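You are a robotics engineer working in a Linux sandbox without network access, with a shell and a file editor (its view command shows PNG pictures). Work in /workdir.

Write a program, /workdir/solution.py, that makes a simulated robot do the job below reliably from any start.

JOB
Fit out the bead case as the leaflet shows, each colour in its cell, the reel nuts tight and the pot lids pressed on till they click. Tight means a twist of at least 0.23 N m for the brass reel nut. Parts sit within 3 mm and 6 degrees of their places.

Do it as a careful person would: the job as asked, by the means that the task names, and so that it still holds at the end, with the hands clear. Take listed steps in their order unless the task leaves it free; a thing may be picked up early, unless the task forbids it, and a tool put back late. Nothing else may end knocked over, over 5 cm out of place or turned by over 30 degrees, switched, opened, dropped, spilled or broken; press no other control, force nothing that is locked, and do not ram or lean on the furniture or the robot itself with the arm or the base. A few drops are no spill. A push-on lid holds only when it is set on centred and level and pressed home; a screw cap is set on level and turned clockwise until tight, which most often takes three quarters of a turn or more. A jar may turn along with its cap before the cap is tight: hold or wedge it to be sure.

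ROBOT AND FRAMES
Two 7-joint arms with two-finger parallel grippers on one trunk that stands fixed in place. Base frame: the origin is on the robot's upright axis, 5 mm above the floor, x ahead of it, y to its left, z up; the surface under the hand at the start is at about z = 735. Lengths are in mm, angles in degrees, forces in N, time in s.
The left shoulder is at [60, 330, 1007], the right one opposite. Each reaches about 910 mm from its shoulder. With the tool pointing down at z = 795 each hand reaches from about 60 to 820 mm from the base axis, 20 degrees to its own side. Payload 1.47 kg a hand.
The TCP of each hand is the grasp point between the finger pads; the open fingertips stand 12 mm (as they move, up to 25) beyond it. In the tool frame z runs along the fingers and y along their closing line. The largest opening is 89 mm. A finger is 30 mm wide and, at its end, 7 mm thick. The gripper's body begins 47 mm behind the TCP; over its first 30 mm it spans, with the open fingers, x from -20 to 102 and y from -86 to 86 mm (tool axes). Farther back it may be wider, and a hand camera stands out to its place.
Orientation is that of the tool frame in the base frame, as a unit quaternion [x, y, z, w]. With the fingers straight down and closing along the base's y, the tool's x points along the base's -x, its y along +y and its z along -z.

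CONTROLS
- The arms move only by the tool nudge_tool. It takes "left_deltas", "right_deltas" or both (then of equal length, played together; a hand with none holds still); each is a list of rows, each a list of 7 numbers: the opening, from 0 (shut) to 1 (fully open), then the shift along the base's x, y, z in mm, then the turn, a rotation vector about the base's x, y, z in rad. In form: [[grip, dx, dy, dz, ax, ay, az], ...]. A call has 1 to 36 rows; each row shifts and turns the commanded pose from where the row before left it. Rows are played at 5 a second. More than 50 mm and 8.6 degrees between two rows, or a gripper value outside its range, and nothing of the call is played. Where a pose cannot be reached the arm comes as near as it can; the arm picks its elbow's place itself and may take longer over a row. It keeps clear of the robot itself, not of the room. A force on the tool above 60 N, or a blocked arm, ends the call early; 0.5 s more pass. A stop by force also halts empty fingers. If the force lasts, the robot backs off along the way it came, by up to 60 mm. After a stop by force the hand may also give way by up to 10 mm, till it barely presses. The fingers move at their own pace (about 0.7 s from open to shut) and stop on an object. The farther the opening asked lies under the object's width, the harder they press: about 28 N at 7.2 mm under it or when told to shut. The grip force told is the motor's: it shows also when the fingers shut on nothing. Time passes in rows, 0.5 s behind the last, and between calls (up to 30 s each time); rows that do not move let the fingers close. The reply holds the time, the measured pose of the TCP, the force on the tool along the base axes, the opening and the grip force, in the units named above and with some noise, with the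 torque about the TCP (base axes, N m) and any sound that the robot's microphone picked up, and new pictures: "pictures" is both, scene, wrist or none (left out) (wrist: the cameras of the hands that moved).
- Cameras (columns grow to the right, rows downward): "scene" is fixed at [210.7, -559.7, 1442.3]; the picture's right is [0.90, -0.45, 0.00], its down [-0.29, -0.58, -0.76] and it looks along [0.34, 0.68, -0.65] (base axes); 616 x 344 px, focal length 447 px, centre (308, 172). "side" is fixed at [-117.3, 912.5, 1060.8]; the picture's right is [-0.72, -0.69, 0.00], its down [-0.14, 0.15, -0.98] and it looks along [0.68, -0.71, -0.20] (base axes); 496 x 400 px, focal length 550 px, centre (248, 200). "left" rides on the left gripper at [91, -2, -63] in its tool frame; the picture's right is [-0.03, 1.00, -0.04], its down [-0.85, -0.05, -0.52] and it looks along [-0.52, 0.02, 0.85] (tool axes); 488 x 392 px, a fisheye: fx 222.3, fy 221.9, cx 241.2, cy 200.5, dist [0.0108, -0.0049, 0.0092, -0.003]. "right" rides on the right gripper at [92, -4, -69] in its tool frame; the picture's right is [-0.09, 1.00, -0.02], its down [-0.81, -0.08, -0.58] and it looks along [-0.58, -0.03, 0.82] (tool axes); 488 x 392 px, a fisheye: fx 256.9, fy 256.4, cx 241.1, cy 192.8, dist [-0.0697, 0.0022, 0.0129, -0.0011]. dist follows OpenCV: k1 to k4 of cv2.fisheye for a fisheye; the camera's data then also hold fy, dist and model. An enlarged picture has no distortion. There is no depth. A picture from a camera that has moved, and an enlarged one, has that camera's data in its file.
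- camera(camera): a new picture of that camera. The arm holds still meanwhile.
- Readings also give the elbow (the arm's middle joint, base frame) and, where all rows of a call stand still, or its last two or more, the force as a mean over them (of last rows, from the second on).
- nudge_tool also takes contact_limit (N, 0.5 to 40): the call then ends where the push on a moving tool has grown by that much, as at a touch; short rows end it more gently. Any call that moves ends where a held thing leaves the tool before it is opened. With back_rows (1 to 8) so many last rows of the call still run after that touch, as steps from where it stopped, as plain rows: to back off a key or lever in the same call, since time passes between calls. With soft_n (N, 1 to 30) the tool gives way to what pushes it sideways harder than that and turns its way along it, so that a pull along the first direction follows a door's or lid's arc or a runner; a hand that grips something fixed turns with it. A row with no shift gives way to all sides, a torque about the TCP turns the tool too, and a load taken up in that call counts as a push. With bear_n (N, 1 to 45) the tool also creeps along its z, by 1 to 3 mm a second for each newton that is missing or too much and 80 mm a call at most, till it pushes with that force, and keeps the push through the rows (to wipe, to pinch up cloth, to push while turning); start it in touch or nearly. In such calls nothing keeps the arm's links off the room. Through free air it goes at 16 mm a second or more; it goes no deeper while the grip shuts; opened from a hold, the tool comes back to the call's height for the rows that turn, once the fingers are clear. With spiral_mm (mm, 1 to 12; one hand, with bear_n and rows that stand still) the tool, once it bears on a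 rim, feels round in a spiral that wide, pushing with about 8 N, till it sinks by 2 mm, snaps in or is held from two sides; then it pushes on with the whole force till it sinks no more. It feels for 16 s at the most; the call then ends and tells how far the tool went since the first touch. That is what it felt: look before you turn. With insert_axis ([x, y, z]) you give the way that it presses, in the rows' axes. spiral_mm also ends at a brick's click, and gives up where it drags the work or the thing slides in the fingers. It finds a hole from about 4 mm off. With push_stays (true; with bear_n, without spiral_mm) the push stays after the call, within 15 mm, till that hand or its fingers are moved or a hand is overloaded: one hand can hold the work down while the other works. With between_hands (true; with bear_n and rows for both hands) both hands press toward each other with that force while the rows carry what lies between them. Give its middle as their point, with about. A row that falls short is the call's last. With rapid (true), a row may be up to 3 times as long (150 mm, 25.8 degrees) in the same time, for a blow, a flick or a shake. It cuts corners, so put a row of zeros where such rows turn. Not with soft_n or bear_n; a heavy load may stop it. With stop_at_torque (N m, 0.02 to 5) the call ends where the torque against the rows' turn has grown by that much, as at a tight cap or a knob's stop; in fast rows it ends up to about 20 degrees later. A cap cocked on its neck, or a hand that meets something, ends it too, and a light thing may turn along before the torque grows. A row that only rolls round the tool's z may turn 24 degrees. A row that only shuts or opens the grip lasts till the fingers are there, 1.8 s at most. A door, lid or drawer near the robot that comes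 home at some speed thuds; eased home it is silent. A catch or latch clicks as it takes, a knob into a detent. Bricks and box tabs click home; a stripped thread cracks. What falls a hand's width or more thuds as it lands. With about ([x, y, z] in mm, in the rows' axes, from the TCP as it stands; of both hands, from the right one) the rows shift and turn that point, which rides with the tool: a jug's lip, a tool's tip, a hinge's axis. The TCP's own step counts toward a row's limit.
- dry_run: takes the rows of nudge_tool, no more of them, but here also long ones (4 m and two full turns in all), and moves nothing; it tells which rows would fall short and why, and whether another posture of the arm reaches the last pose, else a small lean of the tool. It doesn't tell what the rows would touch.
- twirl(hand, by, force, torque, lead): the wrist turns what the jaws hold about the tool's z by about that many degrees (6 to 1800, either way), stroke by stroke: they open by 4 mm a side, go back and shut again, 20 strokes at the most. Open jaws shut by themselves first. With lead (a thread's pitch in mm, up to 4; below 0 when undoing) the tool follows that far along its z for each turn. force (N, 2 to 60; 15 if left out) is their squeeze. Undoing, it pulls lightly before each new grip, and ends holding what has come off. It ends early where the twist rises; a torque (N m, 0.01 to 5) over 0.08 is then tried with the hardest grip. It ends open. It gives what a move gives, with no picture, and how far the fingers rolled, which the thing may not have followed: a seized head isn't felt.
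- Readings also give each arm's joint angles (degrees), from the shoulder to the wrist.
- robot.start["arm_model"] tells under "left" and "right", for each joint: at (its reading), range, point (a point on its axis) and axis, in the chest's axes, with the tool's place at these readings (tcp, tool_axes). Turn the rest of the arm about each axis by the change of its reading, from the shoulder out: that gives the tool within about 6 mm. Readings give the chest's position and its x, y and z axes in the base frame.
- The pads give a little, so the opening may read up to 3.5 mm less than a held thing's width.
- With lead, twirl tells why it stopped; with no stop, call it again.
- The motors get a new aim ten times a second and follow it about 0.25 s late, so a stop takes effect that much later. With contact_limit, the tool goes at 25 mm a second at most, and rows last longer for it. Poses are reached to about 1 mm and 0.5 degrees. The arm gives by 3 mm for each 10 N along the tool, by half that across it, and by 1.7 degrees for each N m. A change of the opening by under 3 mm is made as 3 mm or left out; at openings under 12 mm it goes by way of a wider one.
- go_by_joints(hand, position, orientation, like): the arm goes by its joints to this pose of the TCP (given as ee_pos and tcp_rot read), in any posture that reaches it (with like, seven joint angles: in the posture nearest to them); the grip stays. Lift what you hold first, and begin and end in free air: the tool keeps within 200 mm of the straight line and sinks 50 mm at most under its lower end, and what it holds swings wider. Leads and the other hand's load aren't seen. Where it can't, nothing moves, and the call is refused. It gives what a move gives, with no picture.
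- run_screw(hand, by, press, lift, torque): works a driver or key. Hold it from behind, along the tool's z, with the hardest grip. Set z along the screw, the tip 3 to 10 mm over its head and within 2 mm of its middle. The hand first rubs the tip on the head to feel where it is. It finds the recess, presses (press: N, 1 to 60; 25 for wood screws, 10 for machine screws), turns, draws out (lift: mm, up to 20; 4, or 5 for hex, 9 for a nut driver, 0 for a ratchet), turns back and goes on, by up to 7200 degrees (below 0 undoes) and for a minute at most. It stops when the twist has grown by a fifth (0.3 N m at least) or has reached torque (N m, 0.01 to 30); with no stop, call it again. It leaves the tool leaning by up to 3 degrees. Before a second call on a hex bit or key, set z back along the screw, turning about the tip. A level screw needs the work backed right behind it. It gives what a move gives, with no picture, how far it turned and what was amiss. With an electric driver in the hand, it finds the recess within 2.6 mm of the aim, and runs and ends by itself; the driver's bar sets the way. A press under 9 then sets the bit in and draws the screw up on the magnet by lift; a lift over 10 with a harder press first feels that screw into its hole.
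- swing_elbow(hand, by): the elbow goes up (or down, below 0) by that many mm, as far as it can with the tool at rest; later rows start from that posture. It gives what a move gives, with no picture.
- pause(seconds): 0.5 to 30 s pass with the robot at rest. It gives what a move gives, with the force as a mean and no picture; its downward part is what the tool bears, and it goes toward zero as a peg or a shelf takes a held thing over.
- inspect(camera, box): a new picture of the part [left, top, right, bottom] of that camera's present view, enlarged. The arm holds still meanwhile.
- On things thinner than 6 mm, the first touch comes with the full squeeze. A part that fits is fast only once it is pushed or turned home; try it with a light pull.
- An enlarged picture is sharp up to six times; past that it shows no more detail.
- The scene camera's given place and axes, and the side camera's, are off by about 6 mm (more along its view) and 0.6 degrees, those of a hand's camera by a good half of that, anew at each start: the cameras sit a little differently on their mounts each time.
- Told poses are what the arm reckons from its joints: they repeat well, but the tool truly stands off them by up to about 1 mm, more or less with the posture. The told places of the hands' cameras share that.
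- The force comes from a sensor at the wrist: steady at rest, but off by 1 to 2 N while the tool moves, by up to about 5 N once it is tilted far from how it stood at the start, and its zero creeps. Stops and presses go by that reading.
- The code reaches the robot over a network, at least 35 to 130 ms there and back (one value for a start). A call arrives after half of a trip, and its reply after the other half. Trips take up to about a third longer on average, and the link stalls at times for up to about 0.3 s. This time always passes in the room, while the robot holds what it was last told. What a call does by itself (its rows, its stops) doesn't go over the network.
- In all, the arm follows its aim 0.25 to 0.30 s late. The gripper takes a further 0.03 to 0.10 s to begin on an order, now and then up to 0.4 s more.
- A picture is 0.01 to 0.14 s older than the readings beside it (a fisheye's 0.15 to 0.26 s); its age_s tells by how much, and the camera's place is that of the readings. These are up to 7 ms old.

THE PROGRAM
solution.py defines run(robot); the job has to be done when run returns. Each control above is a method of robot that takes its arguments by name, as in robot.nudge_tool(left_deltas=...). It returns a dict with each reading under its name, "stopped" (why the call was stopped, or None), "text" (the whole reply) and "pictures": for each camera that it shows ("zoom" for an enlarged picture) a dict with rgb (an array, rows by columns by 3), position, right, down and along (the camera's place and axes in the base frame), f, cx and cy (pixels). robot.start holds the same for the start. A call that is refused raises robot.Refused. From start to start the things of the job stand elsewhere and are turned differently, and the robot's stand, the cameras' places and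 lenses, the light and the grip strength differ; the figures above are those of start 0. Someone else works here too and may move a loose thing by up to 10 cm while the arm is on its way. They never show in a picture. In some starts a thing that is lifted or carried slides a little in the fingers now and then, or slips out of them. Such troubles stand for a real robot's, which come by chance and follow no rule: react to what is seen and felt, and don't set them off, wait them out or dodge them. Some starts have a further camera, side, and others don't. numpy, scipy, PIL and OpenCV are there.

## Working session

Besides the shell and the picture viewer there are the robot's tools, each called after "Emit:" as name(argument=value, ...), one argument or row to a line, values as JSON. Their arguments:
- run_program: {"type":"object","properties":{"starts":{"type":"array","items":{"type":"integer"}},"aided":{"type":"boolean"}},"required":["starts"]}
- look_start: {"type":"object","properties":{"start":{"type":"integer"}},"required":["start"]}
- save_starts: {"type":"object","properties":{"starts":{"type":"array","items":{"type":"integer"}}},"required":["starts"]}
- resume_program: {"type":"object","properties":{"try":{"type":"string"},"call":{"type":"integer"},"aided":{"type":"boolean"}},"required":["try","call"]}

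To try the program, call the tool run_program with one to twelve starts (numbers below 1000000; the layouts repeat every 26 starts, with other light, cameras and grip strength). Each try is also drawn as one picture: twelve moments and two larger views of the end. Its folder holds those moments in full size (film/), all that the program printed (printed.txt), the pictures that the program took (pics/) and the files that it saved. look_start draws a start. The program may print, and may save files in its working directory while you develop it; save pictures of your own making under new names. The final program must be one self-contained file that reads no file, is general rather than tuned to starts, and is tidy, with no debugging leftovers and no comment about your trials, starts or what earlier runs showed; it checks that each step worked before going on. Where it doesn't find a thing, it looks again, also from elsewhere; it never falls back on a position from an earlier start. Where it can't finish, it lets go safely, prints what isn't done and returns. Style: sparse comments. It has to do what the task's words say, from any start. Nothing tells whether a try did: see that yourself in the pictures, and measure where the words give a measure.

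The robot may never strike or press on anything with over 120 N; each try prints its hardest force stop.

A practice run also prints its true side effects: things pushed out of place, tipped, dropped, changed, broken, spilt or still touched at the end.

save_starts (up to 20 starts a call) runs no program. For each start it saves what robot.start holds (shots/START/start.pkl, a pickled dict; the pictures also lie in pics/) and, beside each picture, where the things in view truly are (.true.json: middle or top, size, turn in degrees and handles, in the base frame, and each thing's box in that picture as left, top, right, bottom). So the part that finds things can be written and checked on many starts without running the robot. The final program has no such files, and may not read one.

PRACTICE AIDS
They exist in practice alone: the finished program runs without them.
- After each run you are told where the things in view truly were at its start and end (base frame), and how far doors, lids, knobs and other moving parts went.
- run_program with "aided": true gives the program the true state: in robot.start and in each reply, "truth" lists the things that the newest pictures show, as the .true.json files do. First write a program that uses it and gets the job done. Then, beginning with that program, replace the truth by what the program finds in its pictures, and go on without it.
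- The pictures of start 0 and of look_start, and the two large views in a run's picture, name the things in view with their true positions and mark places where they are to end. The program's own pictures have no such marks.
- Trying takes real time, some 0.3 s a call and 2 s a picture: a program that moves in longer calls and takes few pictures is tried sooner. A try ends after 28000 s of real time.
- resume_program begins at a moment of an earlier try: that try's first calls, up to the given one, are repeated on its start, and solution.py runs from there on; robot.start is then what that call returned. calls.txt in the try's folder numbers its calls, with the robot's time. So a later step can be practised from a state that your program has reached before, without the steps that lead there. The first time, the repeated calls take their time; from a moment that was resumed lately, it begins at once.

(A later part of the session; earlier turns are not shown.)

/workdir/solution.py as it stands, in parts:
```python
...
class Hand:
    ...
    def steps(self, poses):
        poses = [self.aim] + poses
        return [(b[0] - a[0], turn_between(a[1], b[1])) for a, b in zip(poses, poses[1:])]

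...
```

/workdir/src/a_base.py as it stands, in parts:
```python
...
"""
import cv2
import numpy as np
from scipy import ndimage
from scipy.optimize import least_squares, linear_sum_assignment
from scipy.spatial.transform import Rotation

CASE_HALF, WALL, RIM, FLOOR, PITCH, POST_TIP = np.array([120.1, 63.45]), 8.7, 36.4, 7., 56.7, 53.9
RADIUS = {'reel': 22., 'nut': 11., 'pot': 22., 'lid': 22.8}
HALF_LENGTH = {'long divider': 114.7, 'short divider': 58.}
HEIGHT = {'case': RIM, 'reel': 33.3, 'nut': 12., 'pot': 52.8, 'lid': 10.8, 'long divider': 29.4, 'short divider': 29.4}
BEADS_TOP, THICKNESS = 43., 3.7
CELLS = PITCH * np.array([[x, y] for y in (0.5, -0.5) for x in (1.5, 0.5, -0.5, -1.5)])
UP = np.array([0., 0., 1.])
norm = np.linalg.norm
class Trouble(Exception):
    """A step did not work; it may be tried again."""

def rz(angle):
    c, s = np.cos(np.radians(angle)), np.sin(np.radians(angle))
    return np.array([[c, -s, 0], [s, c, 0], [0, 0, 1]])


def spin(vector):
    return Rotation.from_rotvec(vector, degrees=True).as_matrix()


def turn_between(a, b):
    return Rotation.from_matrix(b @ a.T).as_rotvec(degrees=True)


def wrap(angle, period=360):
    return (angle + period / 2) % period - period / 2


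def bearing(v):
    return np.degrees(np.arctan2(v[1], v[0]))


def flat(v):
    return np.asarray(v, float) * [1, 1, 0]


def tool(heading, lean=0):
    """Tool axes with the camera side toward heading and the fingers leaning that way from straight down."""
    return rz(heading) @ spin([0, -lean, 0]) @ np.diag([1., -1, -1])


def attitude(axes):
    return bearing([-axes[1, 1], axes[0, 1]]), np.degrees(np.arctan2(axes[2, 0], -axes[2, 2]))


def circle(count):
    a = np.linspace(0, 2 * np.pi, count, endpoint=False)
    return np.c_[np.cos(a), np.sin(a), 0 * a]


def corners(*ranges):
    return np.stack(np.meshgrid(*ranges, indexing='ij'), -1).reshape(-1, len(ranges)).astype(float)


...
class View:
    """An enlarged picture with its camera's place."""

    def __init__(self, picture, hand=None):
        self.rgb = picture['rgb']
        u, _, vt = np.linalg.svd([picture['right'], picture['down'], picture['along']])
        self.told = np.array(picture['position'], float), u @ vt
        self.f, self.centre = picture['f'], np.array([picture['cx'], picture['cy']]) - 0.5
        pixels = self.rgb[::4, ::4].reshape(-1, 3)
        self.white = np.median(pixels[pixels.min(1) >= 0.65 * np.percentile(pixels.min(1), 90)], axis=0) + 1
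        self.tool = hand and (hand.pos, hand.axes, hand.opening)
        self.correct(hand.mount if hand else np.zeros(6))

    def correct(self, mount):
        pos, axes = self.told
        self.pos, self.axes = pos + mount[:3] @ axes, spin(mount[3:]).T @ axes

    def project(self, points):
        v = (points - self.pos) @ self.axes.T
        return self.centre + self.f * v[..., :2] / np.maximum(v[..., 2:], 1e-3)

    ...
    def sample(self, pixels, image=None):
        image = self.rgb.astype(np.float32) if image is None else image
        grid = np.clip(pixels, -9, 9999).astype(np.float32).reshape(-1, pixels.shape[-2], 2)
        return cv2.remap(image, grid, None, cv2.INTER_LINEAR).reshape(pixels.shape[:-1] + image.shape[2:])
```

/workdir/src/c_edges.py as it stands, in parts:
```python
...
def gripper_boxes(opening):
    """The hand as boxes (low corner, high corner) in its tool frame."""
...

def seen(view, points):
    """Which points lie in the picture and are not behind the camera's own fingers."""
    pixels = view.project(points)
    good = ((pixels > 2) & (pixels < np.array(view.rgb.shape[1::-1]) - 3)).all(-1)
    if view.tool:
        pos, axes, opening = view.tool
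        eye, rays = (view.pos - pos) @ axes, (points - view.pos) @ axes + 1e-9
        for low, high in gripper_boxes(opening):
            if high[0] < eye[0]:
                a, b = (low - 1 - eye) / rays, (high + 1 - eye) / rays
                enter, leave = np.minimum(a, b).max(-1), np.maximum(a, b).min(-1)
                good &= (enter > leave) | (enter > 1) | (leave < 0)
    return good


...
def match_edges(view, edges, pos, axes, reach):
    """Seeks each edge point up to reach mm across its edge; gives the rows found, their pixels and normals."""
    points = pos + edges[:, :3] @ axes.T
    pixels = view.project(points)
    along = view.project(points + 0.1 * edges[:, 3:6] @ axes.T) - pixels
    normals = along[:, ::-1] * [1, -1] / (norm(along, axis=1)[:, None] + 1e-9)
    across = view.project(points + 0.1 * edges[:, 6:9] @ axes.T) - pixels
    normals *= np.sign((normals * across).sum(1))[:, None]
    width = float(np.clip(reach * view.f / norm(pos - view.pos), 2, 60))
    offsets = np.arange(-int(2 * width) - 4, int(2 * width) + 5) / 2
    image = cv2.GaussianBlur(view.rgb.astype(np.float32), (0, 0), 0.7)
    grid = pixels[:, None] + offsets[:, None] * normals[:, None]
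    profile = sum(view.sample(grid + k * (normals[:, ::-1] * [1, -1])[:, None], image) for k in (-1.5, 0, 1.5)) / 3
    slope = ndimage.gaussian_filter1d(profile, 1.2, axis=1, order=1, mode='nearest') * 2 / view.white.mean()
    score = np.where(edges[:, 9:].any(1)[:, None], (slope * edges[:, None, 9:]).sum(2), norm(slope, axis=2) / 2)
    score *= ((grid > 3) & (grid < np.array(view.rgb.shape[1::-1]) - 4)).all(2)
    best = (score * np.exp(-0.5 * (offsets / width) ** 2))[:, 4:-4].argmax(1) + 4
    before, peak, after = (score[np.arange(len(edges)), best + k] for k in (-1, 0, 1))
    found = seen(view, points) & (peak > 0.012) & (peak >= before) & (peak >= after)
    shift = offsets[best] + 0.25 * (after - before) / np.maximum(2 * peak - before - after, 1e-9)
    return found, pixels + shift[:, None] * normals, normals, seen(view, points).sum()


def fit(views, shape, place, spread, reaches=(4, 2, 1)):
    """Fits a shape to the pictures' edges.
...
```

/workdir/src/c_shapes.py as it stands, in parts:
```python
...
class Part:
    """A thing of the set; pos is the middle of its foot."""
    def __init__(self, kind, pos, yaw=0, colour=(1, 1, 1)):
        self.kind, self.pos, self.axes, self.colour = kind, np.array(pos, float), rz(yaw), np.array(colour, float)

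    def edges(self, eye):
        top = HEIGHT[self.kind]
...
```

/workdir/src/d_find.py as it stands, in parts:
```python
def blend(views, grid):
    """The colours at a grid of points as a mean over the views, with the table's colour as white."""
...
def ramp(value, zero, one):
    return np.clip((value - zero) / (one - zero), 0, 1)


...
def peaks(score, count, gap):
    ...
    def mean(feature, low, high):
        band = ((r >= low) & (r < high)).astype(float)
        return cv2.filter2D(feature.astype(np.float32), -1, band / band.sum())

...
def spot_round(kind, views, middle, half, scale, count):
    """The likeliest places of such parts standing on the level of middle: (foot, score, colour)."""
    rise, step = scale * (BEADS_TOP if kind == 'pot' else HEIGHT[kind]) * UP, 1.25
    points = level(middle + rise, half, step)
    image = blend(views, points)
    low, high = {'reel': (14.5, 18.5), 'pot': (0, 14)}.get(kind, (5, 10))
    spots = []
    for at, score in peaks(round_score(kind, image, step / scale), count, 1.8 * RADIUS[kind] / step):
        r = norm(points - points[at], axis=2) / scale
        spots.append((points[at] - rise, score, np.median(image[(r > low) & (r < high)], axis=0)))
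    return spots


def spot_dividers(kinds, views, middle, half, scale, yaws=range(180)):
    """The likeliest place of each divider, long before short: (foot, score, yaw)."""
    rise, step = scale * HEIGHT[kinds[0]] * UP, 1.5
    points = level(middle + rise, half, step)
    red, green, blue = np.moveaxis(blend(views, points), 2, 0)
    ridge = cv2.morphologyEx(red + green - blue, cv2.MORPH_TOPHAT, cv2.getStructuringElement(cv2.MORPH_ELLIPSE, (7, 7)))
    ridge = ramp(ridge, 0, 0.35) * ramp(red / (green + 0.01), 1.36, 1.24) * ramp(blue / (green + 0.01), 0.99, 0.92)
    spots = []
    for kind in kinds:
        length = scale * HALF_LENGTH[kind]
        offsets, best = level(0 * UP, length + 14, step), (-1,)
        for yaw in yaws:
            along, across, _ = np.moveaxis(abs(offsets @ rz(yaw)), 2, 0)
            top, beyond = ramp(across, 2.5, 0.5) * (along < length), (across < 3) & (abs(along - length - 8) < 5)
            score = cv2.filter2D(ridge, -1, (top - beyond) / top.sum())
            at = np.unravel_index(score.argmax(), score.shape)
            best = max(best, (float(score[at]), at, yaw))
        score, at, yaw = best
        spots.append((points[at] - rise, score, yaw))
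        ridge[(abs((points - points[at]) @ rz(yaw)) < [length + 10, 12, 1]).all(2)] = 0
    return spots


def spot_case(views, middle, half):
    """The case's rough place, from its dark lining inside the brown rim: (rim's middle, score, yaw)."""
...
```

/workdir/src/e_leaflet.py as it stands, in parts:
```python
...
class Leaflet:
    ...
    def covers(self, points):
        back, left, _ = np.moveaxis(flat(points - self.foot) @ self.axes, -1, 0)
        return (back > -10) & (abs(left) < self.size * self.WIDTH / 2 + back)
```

```bash
cd /workdir; python - <<'E'
s=open('src/a_base.py').read()
s=s.replace("""        self.tool = hand and (hand.pos, hand.axes, hand.opening)
        self.correct(hand.mount if hand else np.zeros(6))
""","""        self.hand, self.tool = hand, (hand.pos, hand.axes, hand.opening)
        self.correct(hand.mount)
""").replace("def __init__(self, picture, hand=None):","def __init__(self, picture, hand):")
s=s.replace("""        self.white = np.median(pixels[pixels.min(1)""","""        self.palest = np.median(pixels[pixels.min(1)""")
s=s.replace("""    def correct(self, mount):""","""    @property
    def white(self):
        return self.palest if self.hand.tint is None else self.palest.mean() * self.hand.tint

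    def correct(self, mount):""")
s=s.replace('''def rz(angle):''','''class Lost(Trouble):
    """A thing is not where it was last seen."""


def rz(angle):''')
s=s.replace("import cv2\n","from copy import copy\n\nimport cv2\n").replace("least_squares, linear_sum_assignment","linear_sum_assignment")
open('src/a_base.py','w').write(s)
s=open('src/c_edges.py').read()
a=s.index("    if view.tool:"); b=s.index("    return good")
s=s[:a]+''.join(l[4:] for l in s[a:b].splitlines(True)[1:])+s[b:]
s=s.replace("""    slope = ndimage.gaussian_filter1d(profile, 1.2, axis=1, order=1, mode='nearest') * 2 / view.white.mean()""","""    slope = ndimage.gaussian_filter1d(profile, 1.2, axis=1, order=1, mode='nearest') * 2 / view.white""")
s=s.replace("""    found = seen(view, points) & (peak > 0.012)""","""    visible = seen(view, points)
    found = visible & (peak > 0.012)""").replace("normals, seen(view, points).sum()","normals, visible.sum()")
s=s.replace('''def seen(view, points):''','''def clearance(pos, axes, opening, points):
    local, boxes = ((points - pos) @ axes)[:, None], gripper_boxes(opening)
    return norm(local - np.clip(local, boxes[:, 0], boxes[:, 1]), axis=2).min(initial=99)


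def seen(view, points):''')
open('src/c_edges.py','w').write(s)
E
cat > src/b_hand.py <<'E'


STILL = np.zeros(3), np.zeros(3)


class Hand:
    OPEN = 89.
    JOINT_STIFFNESS = np.array([1500, 1500, 1000, 1000, 1000, 800, 800]) * 1e3

    def __init__(self, robot, name):
        self.robot, self.name = robot, name
        self.side = 1 if name == 'left' else -1
        self.model, self.lens = robot.start['arm_model'][name], robot.start['pictures'][name]
        self.shoulder = np.add(robot.start['chest position'], self.model['point'][0])
        self.mount, self.tint = np.zeros(6), None
        self.load, self.hold, self.parked = None, None, False
        self.read(robot.start)
        self.aim, self.jaw = (self.pos, self.axes), self.opening
        self.lens_pos = (self.lens['position'] - self.pos) @ self.axes
        self.lens_axes = np.array([self.lens[k] for k in ('right', 'down', 'along')]) @ self.axes

    def read(self, reply):
        def get(key):
            return np.array(reply[f'{self.name}_{key}'], float)
        self.pos, self.axes = get('ee_pos'), Rotation.from_quat(get('tcp_rot')).as_matrix()
        self.force = get('mean force' if f'{self.name}_mean force' in reply else 'ft_force')
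        self.torque, self.opening, self.joints = get('wrist_torque'), float(get('opening')), get('joint angles')
        self.stopped, self.text = reply.get('stopped'), reply.get('text', '')

    def play(self, steps, **options):
        """Plays rows of (shift, turn in degrees) with the jaws as last set; False if they were stopped."""
        self.parked = False
        for i in range(0, len(steps), 36):
            rows = [[float(v) for v in (np.clip(self.jaw / self.OPEN, 0, 1), *shift, *np.radians(turn))]
                    for shift, turn in steps[i:i + 36]]
            self.read(self.robot.nudge_tool(**{f'{self.name}_deltas': rows}, **options))
            if self.stopped:
                self.aim = self.pos, self.axes
                return False
            for shift, turn in steps[i:i + 36]:
                self.aim = self.aim[0] + shift, spin(turn) @ self.aim[1]
        return True

    def rest(self, rows=2):
        self.play([STILL] * rows)

    def jaws(self, opening):
        self.jaw = opening
        self.rest(1)

    def twist(self, pos, heading):
        return wrap(heading - bearing(pos - self.shoulder))

    def slack(self, pos, axes):
        """How much farther out than this pose the arm could reach."""
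        wrist = pos - 247 * axes[:, 2] - self.shoulder
        return 76 + np.sqrt(max(622 ** 2 - wrist[2] ** 2, 0)) - norm(wrist[:2])

    def within_reach(self, pos, axes):
        outward = flat(pos - 247 * axes[:, 2] - self.shoulder)
        return pos + min(self.slack(pos, axes), 0) * outward / norm(outward), axes

    def give(self):
        """How far the tool gives, along each base axis, for each newton that pushes it up."""
        points = np.array(self.model['point'] + [self.model['tcp']], float)
        axes = np.array(self.model['axis'], float)
        for i, angle in enumerate(self.joints - self.model['at']):
            turn = spin(angle * axes[i])
            points[i:], axes[i:] = points[i] + (points[i:] - points[i]) @ turn.T, axes[i:] @ turn.T
        levers = np.cross(axes, points[-1] - points[:-1])
        return levers[:, 2] / self.JOINT_STIFFNESS @ levers + 0.3 * UP

    def path(self, pos, axes, start):
        """Poses along a straight move that eases in and out and keeps the last joint off its dead zone."""
        pos0, axes0 = start
        sweep = self.twist(pos, attitude(axes)[0]) - self.twist(pos0, attitude(axes0)[0])
        sweep += wrap(bearing(pos - self.shoulder) - bearing(pos0 - self.shoulder))
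        tilt = turn_between(axes0, rz(-sweep) @ axes)
        rows = max(norm(pos - pos0) / 42, np.hypot(sweep, norm(tilt)) / 8.3)
        shares = np.cumsum([0.5] + [1.] * int(rows) + [0.5, 0.2] if rows > 0.1 else [1])
        return [(pos0 + t * (pos - pos0), rz(t * sweep) @ spin(t * tilt) @ axes0) for t in shares / shares[-1]]

    def go(self, pos, axes, via=()):
        """Moves through free air and makes sure that the tool has arrived."""
        pos = np.array(pos, float)
        for _ in range(3):
            poses = [self.aim]
            for pose in [*via, (pos, axes)]:
                poses += self.path(*pose, poses[-1])
            if not self.play([(b[0] - a[0], turn_between(a[1], b[1])) for a, b in zip(poses, poses[1:])] + [STILL] * 2):
                raise Trouble(f'the {self.name} hand was stopped on its way')
            via, miss, skew = (), self.pos - pos, turn_between(axes, self.axes)
            if norm(miss) < 2.5 and norm(skew) < 1.2:
                self.aim = pos + 0.3 * miss, spin(0.3 * skew) @ axes
                return
            self.rest()
            self.aim = self.pos, self.axes
        raise Trouble(f'the {self.name} hand does not reach its aim')

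    def shift(self, by, pace, **options):
        """A straight move at pace mm a row; False if it was stopped."""
        count = int(norm(by) / pace) + 1
        return self.play([(by / count, STILL[1])] * count, **options)

    def feel(self, pos, pace=2, limit=2.5):
        """Creeps to pos; False if it met something on the way."""
        return self.shift(pos - self.aim[0], pace, contact_limit=limit)

    def roll(self, angle, pace, rise=0, **options):
        count = int(np.ceil(abs(angle) / pace))
        return self.play([(rise / count * UP, -angle / count * self.aim[1][:, 2])] * count, **options)

    def press(self, force, until=None):
        """From a touch, presses straight down till the force is reached or a sound is heard, and lets up again."""
        give, start, loaded, heard = self.give(), self.pos, 0, False
        self.rest()
        while self.force[2] < force and start[2] - self.pos[2] < 0.1 * force + 8 and loaded < 2 * force + 10 and not heard:
            step = float(np.clip(force + 1 - self.force[2], 2, 6))
            sideways = np.clip(flat(0.7 * (start - self.pos) + 0.2 * self.force), -1, 1)
            if not self.play([(sideways - step * give, STILL[1])]):
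                break
            loaded, heard = loaded + step, bool(until and until in self.text)
        self.play([(max(self.force[2], 0) / 3 * give, STILL[1])] * 3)
        return heard

    def rest_pose(self):
        return np.array([330., 560. * self.side, 1030.]), tool(40 * self.side)

    def park(self):
        pos, axes = self.rest_pose()
        self.read(self.robot.go_by_joints(hand=self.name, position=pos.tolist(), like=[-40., -20., 0., 135., 0., 65., 0.],
                                          orientation=Rotation.from_matrix(axes).as_quat().tolist()))
        self.aim, self.parked = (self.pos, self.axes), True

    def look(self, points):
        """An enlarged picture from this hand's camera that takes in the points."""
        lens = self.lens
        v = ((points - self.pos) @ self.axes - self.lens_pos) @ self.lens_axes.T
        off_axis = norm(v[:, :2], axis=1) + 1e-9
        angle = np.minimum(np.arctan2(off_axis, v[:, 2]), 1.2)
        radius = angle * np.polyval([*lens['dist'][::-1], 1], angle ** 2)
        size = np.array(lens['rgb'].shape[1::-1])
        pixels = np.clip([lens['cx'], lens['cy']] + v[:, :2] * (radius / off_axis)[:, None] * [lens['f'], lens['fy']], 0, size)
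        half = np.clip(np.ptp(pixels, axis=0).max() / 2, 25, size.min() / 2)
        middle = np.clip((pixels.min(0) + pixels.max(0)) / 2, half, size - half)
        box = np.round([*(middle - half), *(middle + half)]).astype(int).tolist()
        return View(self.robot.inspect(camera=self.name, box=box)['pictures']['zoom'], self)
E
cat > src/f_bench.py <<'E'


COUNT = {'long divider': 1, 'short divider': 3, 'reel': 2, 'nut': 2, 'pot': 6, 'lid': 6}
ENOUGH = {'case': 0.3, 'long divider': 0.4, 'short divider': 0.4, 'reel': 0.36, 'nut': 0.28, 'pot': 0.15, 'lid': 0.36}
TABLE_MIDDLE, TABLE_HALF = np.array([580., 0, 0]), (380, 700)


class Bench:
    """What is known of the things on the table."""

    def __init__(self, views):
        rim, score, yaw = spot_case(views, TABLE_MIDDLE + 775 * UP, TABLE_HALF)
        if score < 0.5:
            raise Lost('the case is not to be seen')
        self.case, self.scale = Part('case', rim - RIM * UP, yaw), 1.02
        self.leaflet, self.loose, self.fitted = None, [], []
        self.clutter = self.strange = np.zeros((0, 3))

    @property
    def level(self):
        return self.case.pos[2]

    def in_case(self, point):
        return self.case.pos + self.scale * np.asarray(point) @ self.case.axes.T

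    def over_case(self, points, margin=0):
        return (abs((points - self.case.pos) @ self.case.axes)[..., :2] < self.scale * CASE_HALF + margin).all(-1)

    def top(self, part):
        return part.pos + self.scale * HEIGHT[part.kind] * part.axes[:, 2]

    def outline(self, part):
        if part.kind in RADIUS:
            points = RADIUS[part.kind] * circle(32)
        elif part.kind in HALF_LENGTH:
            points = corners(np.linspace(-1, 1, 31) * HALF_LENGTH[part.kind], [-THICKNESS / 2, THICKNESS / 2], [0])
        else:
            square = circle(120) / abs(circle(120)).max(1)[:, None]
            points = np.vstack([square * [*CASE_HALF, 0], square * [*CASE_HALF - WALL, 0],
                                np.c_[CELLS[::4], [POST_TIP - RIM] * 2]])
        return self.top(part) + self.scale * points @ part.axes.T

    def refine(self, part, views, leeway, reaches=(3, 1.5, 1)):
        """Moves part to where the views show it, given its leeway along and about its own axes; False if not seen."""
        top, axes = self.top(part), part.axes

        def place(x):
            turned = self.scale * axes @ spin(x[3:])
            return top + axes @ x[:3] - HEIGHT[part.kind] * turned[:, 2], turned
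        x, part.share = fit(views, part.edges, place, np.maximum(leeway, 1e-3), reaches)
        if part.share >= ENOUGH[part.kind]:
            part.pos, part.axes = place(x)[0], axes @ spin(x[3:])
        return part.share >= ENOUGH[part.kind]

    def calibrate(self, views, levels):
        """Fits the case, its scale and the cameras' seats; levels holds the table's height as each hand felt it."""
        views = [view for view in views if seen(view, self.outline(self.case)).mean() > 0.3]
        hands, pos, axes, scale = list(levels), self.case.pos, self.case.axes, self.scale

        def place(x):
            for view in views:
                view.correct(view.hand.mount + x[4:].reshape(-1, 6)[hands.index(view.hand)])
                view.pos = view.pos + (level - levels[view.hand]) * UP
            return np.array([*pos[:2] + x[:2], level]), rz(x[2]) @ axes * (scale + x[3])
        level = np.mean(list(levels.values()))
        x, share = fit(views, case_edges, place, [10, 10, 3, 0.05] + [3, 3, 4, 0.5, 0.5, 0.5] * len(hands),
                       (20, 16, 12, 10, 8, 6, 5, 4, 3, 2, 1, 1))
        if share < 0.45:
            raise Lost('the pictures of the case do not agree')
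        self.case.pos, self.case.axes, self.scale = place(x)[0], rz(x[2]) @ axes, scale + x[3]
        around = self.in_case(np.vstack([radius * circle(40) for radius in (150, 170, 190)]))
        for hand, change in zip(hands, x[4:].reshape(-1, 6)):
            table = np.vstack([v.sample(v.project(around))[seen(v, around)] for v in views if v.hand is hand])
            table = table[table.min(1) > 0.6 * np.percentile(table.min(1), 80)]
            hand.mount, hand.tint = hand.mount + change, np.median(table / table.mean(1)[:, None], axis=0)
        if self.post_score(views, -1) > self.post_score(views, 1):
            self.case.axes = rz(180) @ self.case.axes

    def post_score(self, views, end):
        threads, score = self.in_case(corners([end * CELLS[0, 0]], CELLS[::4, 1], range(42, 54, 2))), 0
        for view in views:
            aside = np.cross(UP, threads - view.pos)
            middle, left, right = (view.sample(view.project(threads + k * aside / norm(aside, axis=1)[:, None]))[:, 2]
                                   for k in (0, -6, 6))
            score += (np.maximum(middle - np.maximum(left, right), 0) * seen(view, threads)).sum()
        return score

    def find_case(self, views):
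        if self.refine(self.case, views, [2, 2, 0.5, 0, 0, 1], (5, 3, 1.5, 1)):
            return
        rim, _, yaw = spot_case(views, self.top(self.case), 280)
        old_yaw = bearing(self.case.axes[:, 0])
        case = Part('case', rim - self.scale * RIM * UP, old_yaw + wrap(yaw - old_yaw, 180))
        if not self.refine(case, views, [10, 10, 0.5, 0, 0, 3], (16, 12, 8, 5, 3, 1.5, 1)):
            raise Lost('the case is not where it was')
        self.case = case

    def sightings(self, kind, views, middle, half, count):
        """Round parts of this kind that the views show on the table, the surest first."""
        found = []
        for foot, score, colour in spot_round(kind, views, middle, half, self.scale, count + 6):
            part = Part(kind, foot, 0, colour)
            clear = [view for view in views if seen(view, self.outline(part)).all()]
            if score < 0.5 or not clear or self.leaflet.covers(foot) or self.over_case(foot):
                continue
            if self.refine(part, clear, [3, 3, 0.3, 0, 0, 0], (3, 2, 1.5)):
                if kind == 'nut':
                    ground = np.median(blend(views, level(foot, 30, 2)).reshape(-1, 3), axis=0)
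                    score *= ramp(np.ptp(ground) / ground.mean(), 0.08, 0.03)
                found.append((score, part))
        return [part for score, part in sorted(found, key=lambda f: -f[0])[:count] if score > 0.5]

    def take_stock(self, views):
        middle = TABLE_MIDDLE + self.level * UP
        wanted = {kind: count - sum(part.kind == kind for part in self.fitted) for kind, count in COUNT.items()}
        self.loose = [part for kind in RADIUS if wanted[kind]
                      for part in self.sightings(kind, views, middle, TABLE_HALF, wanted[kind])]
        kinds = [kind for kind in HALF_LENGTH for _ in range(wanted[kind])]
        if kinds:
            spots = spot_dividers(kinds, views, middle + 3 * UP, TABLE_HALF, self.scale, range(0, 180, 2),
                                  lambda points: self.leaflet.covers(points) | self.over_case(points))
            for kind, (foot, score, yaw) in zip(kinds, spots):
                part = Part(kind, foot, yaw)
                clear = [view for view in views if seen(view, self.outline(part)).mean() > 0.5]
                if score > 0.5 and self.refine(part, clear, [3, 2, 3, 0, 0, 1], (3, 2, 1.5, 1)):
                    self.loose.append(part)
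        ground = level(middle, TABLE_HALF, 2.5)
        light = blend(views, ground).min(2)
        busy = (cv2.morphologyEx(light, cv2.MORPH_GRADIENT, np.ones((3, 3))) > 0.15) | (light < 0.6)
        self.clutter = ground[::2, ::2][busy[::2, ::2]]

    def note_strange(self, points):
        """Keeps those points as obstacles that stand high and belong to nothing known."""
        points = points[(points[:, 2] > self.level + 25) & ~self.leaflet.covers(points) & ~self.over_case(points, 15)]
        known = cKDTree(np.vstack([self.outline(part) for part in [self.case, *self.loose]])[:, :2])
        points = points[known.query(points[:, :2])[0] > 30]
        self.strange = points[cKDTree(points).query(points, 4)[0][:, -1] < 15]

    def remove(self, part):
        self.loose.remove(part)
        if part.kind in RADIUS:
            self.clutter = self.clutter[norm(flat(self.clutter - part.pos), axis=1) >
                                        RADIUS[part.kind] + 8 + 0.4 * HEIGHT[part.kind]]

    def settle(self, part):
        part.seat = (part.pos - self.case.pos) @ self.case.axes / self.scale, self.case.axes.T @ part.axes
        self.fitted.append(part)

    def obstacles(self, but=None):
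        for part in self.fitted:
            part.pos, part.axes = self.in_case(part.seat[0]), self.case.axes @ part.seat[1]
        parts = [part for part in [self.case, *self.loose, *self.fitted] if part is not but]
        return np.vstack([self.leaflet.points() - 15 * self.leaflet.axes[:, 0], *map(self.outline, parts)])

    def free_spots(self, but=None):
        """Places on the table with their distance from everything else."""
        ground = level(np.array([500., 0, self.level]), (220, 450), 10)
        taken = cKDTree(np.vstack([self.clutter, self.obstacles(but)])[:, :2])
        room = taken.query(ground[..., :2])[0] * ~self.over_case(ground) * ~self.leaflet.covers(ground)
        return [(ground[at], gap) for at, gap in peaks(room, 70, 4) if gap > 34]
E
python - <<'E'
s=open('/workdir/src/d_find.py').read()
s=s.replace("def spot_dividers(kinds, views, middle, half, scale, yaws=range(180)):","def spot_dividers(kinds, views, middle, half, scale, yaws, barred):")
s=s.replace("""    spots = []
    for kind in kinds:""","""    ridge[barred(points)] = 0
    spots = []
    for kind in kinds:""")
open('/workdir/src/d_find.py','w').write(s)
s=open('/workdir/src/a_base.py').read()
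s=s.replace("from scipy.spatial.transform","from scipy.spatial import cKDTree\nfrom scipy.spatial.transform")
open('/workdir/src/a_base.py','w').write(s)
s=open('/workdir/src/c_shapes.py').read()
s=s.replace("rz(yaw), np.array(colour, float)\n","rz(yaw), np.array(colour, float)\n        self.seat = None\n")
open('/workdir/src/c_shapes.py','w').write(s)
E
```

```text
(no output)
```

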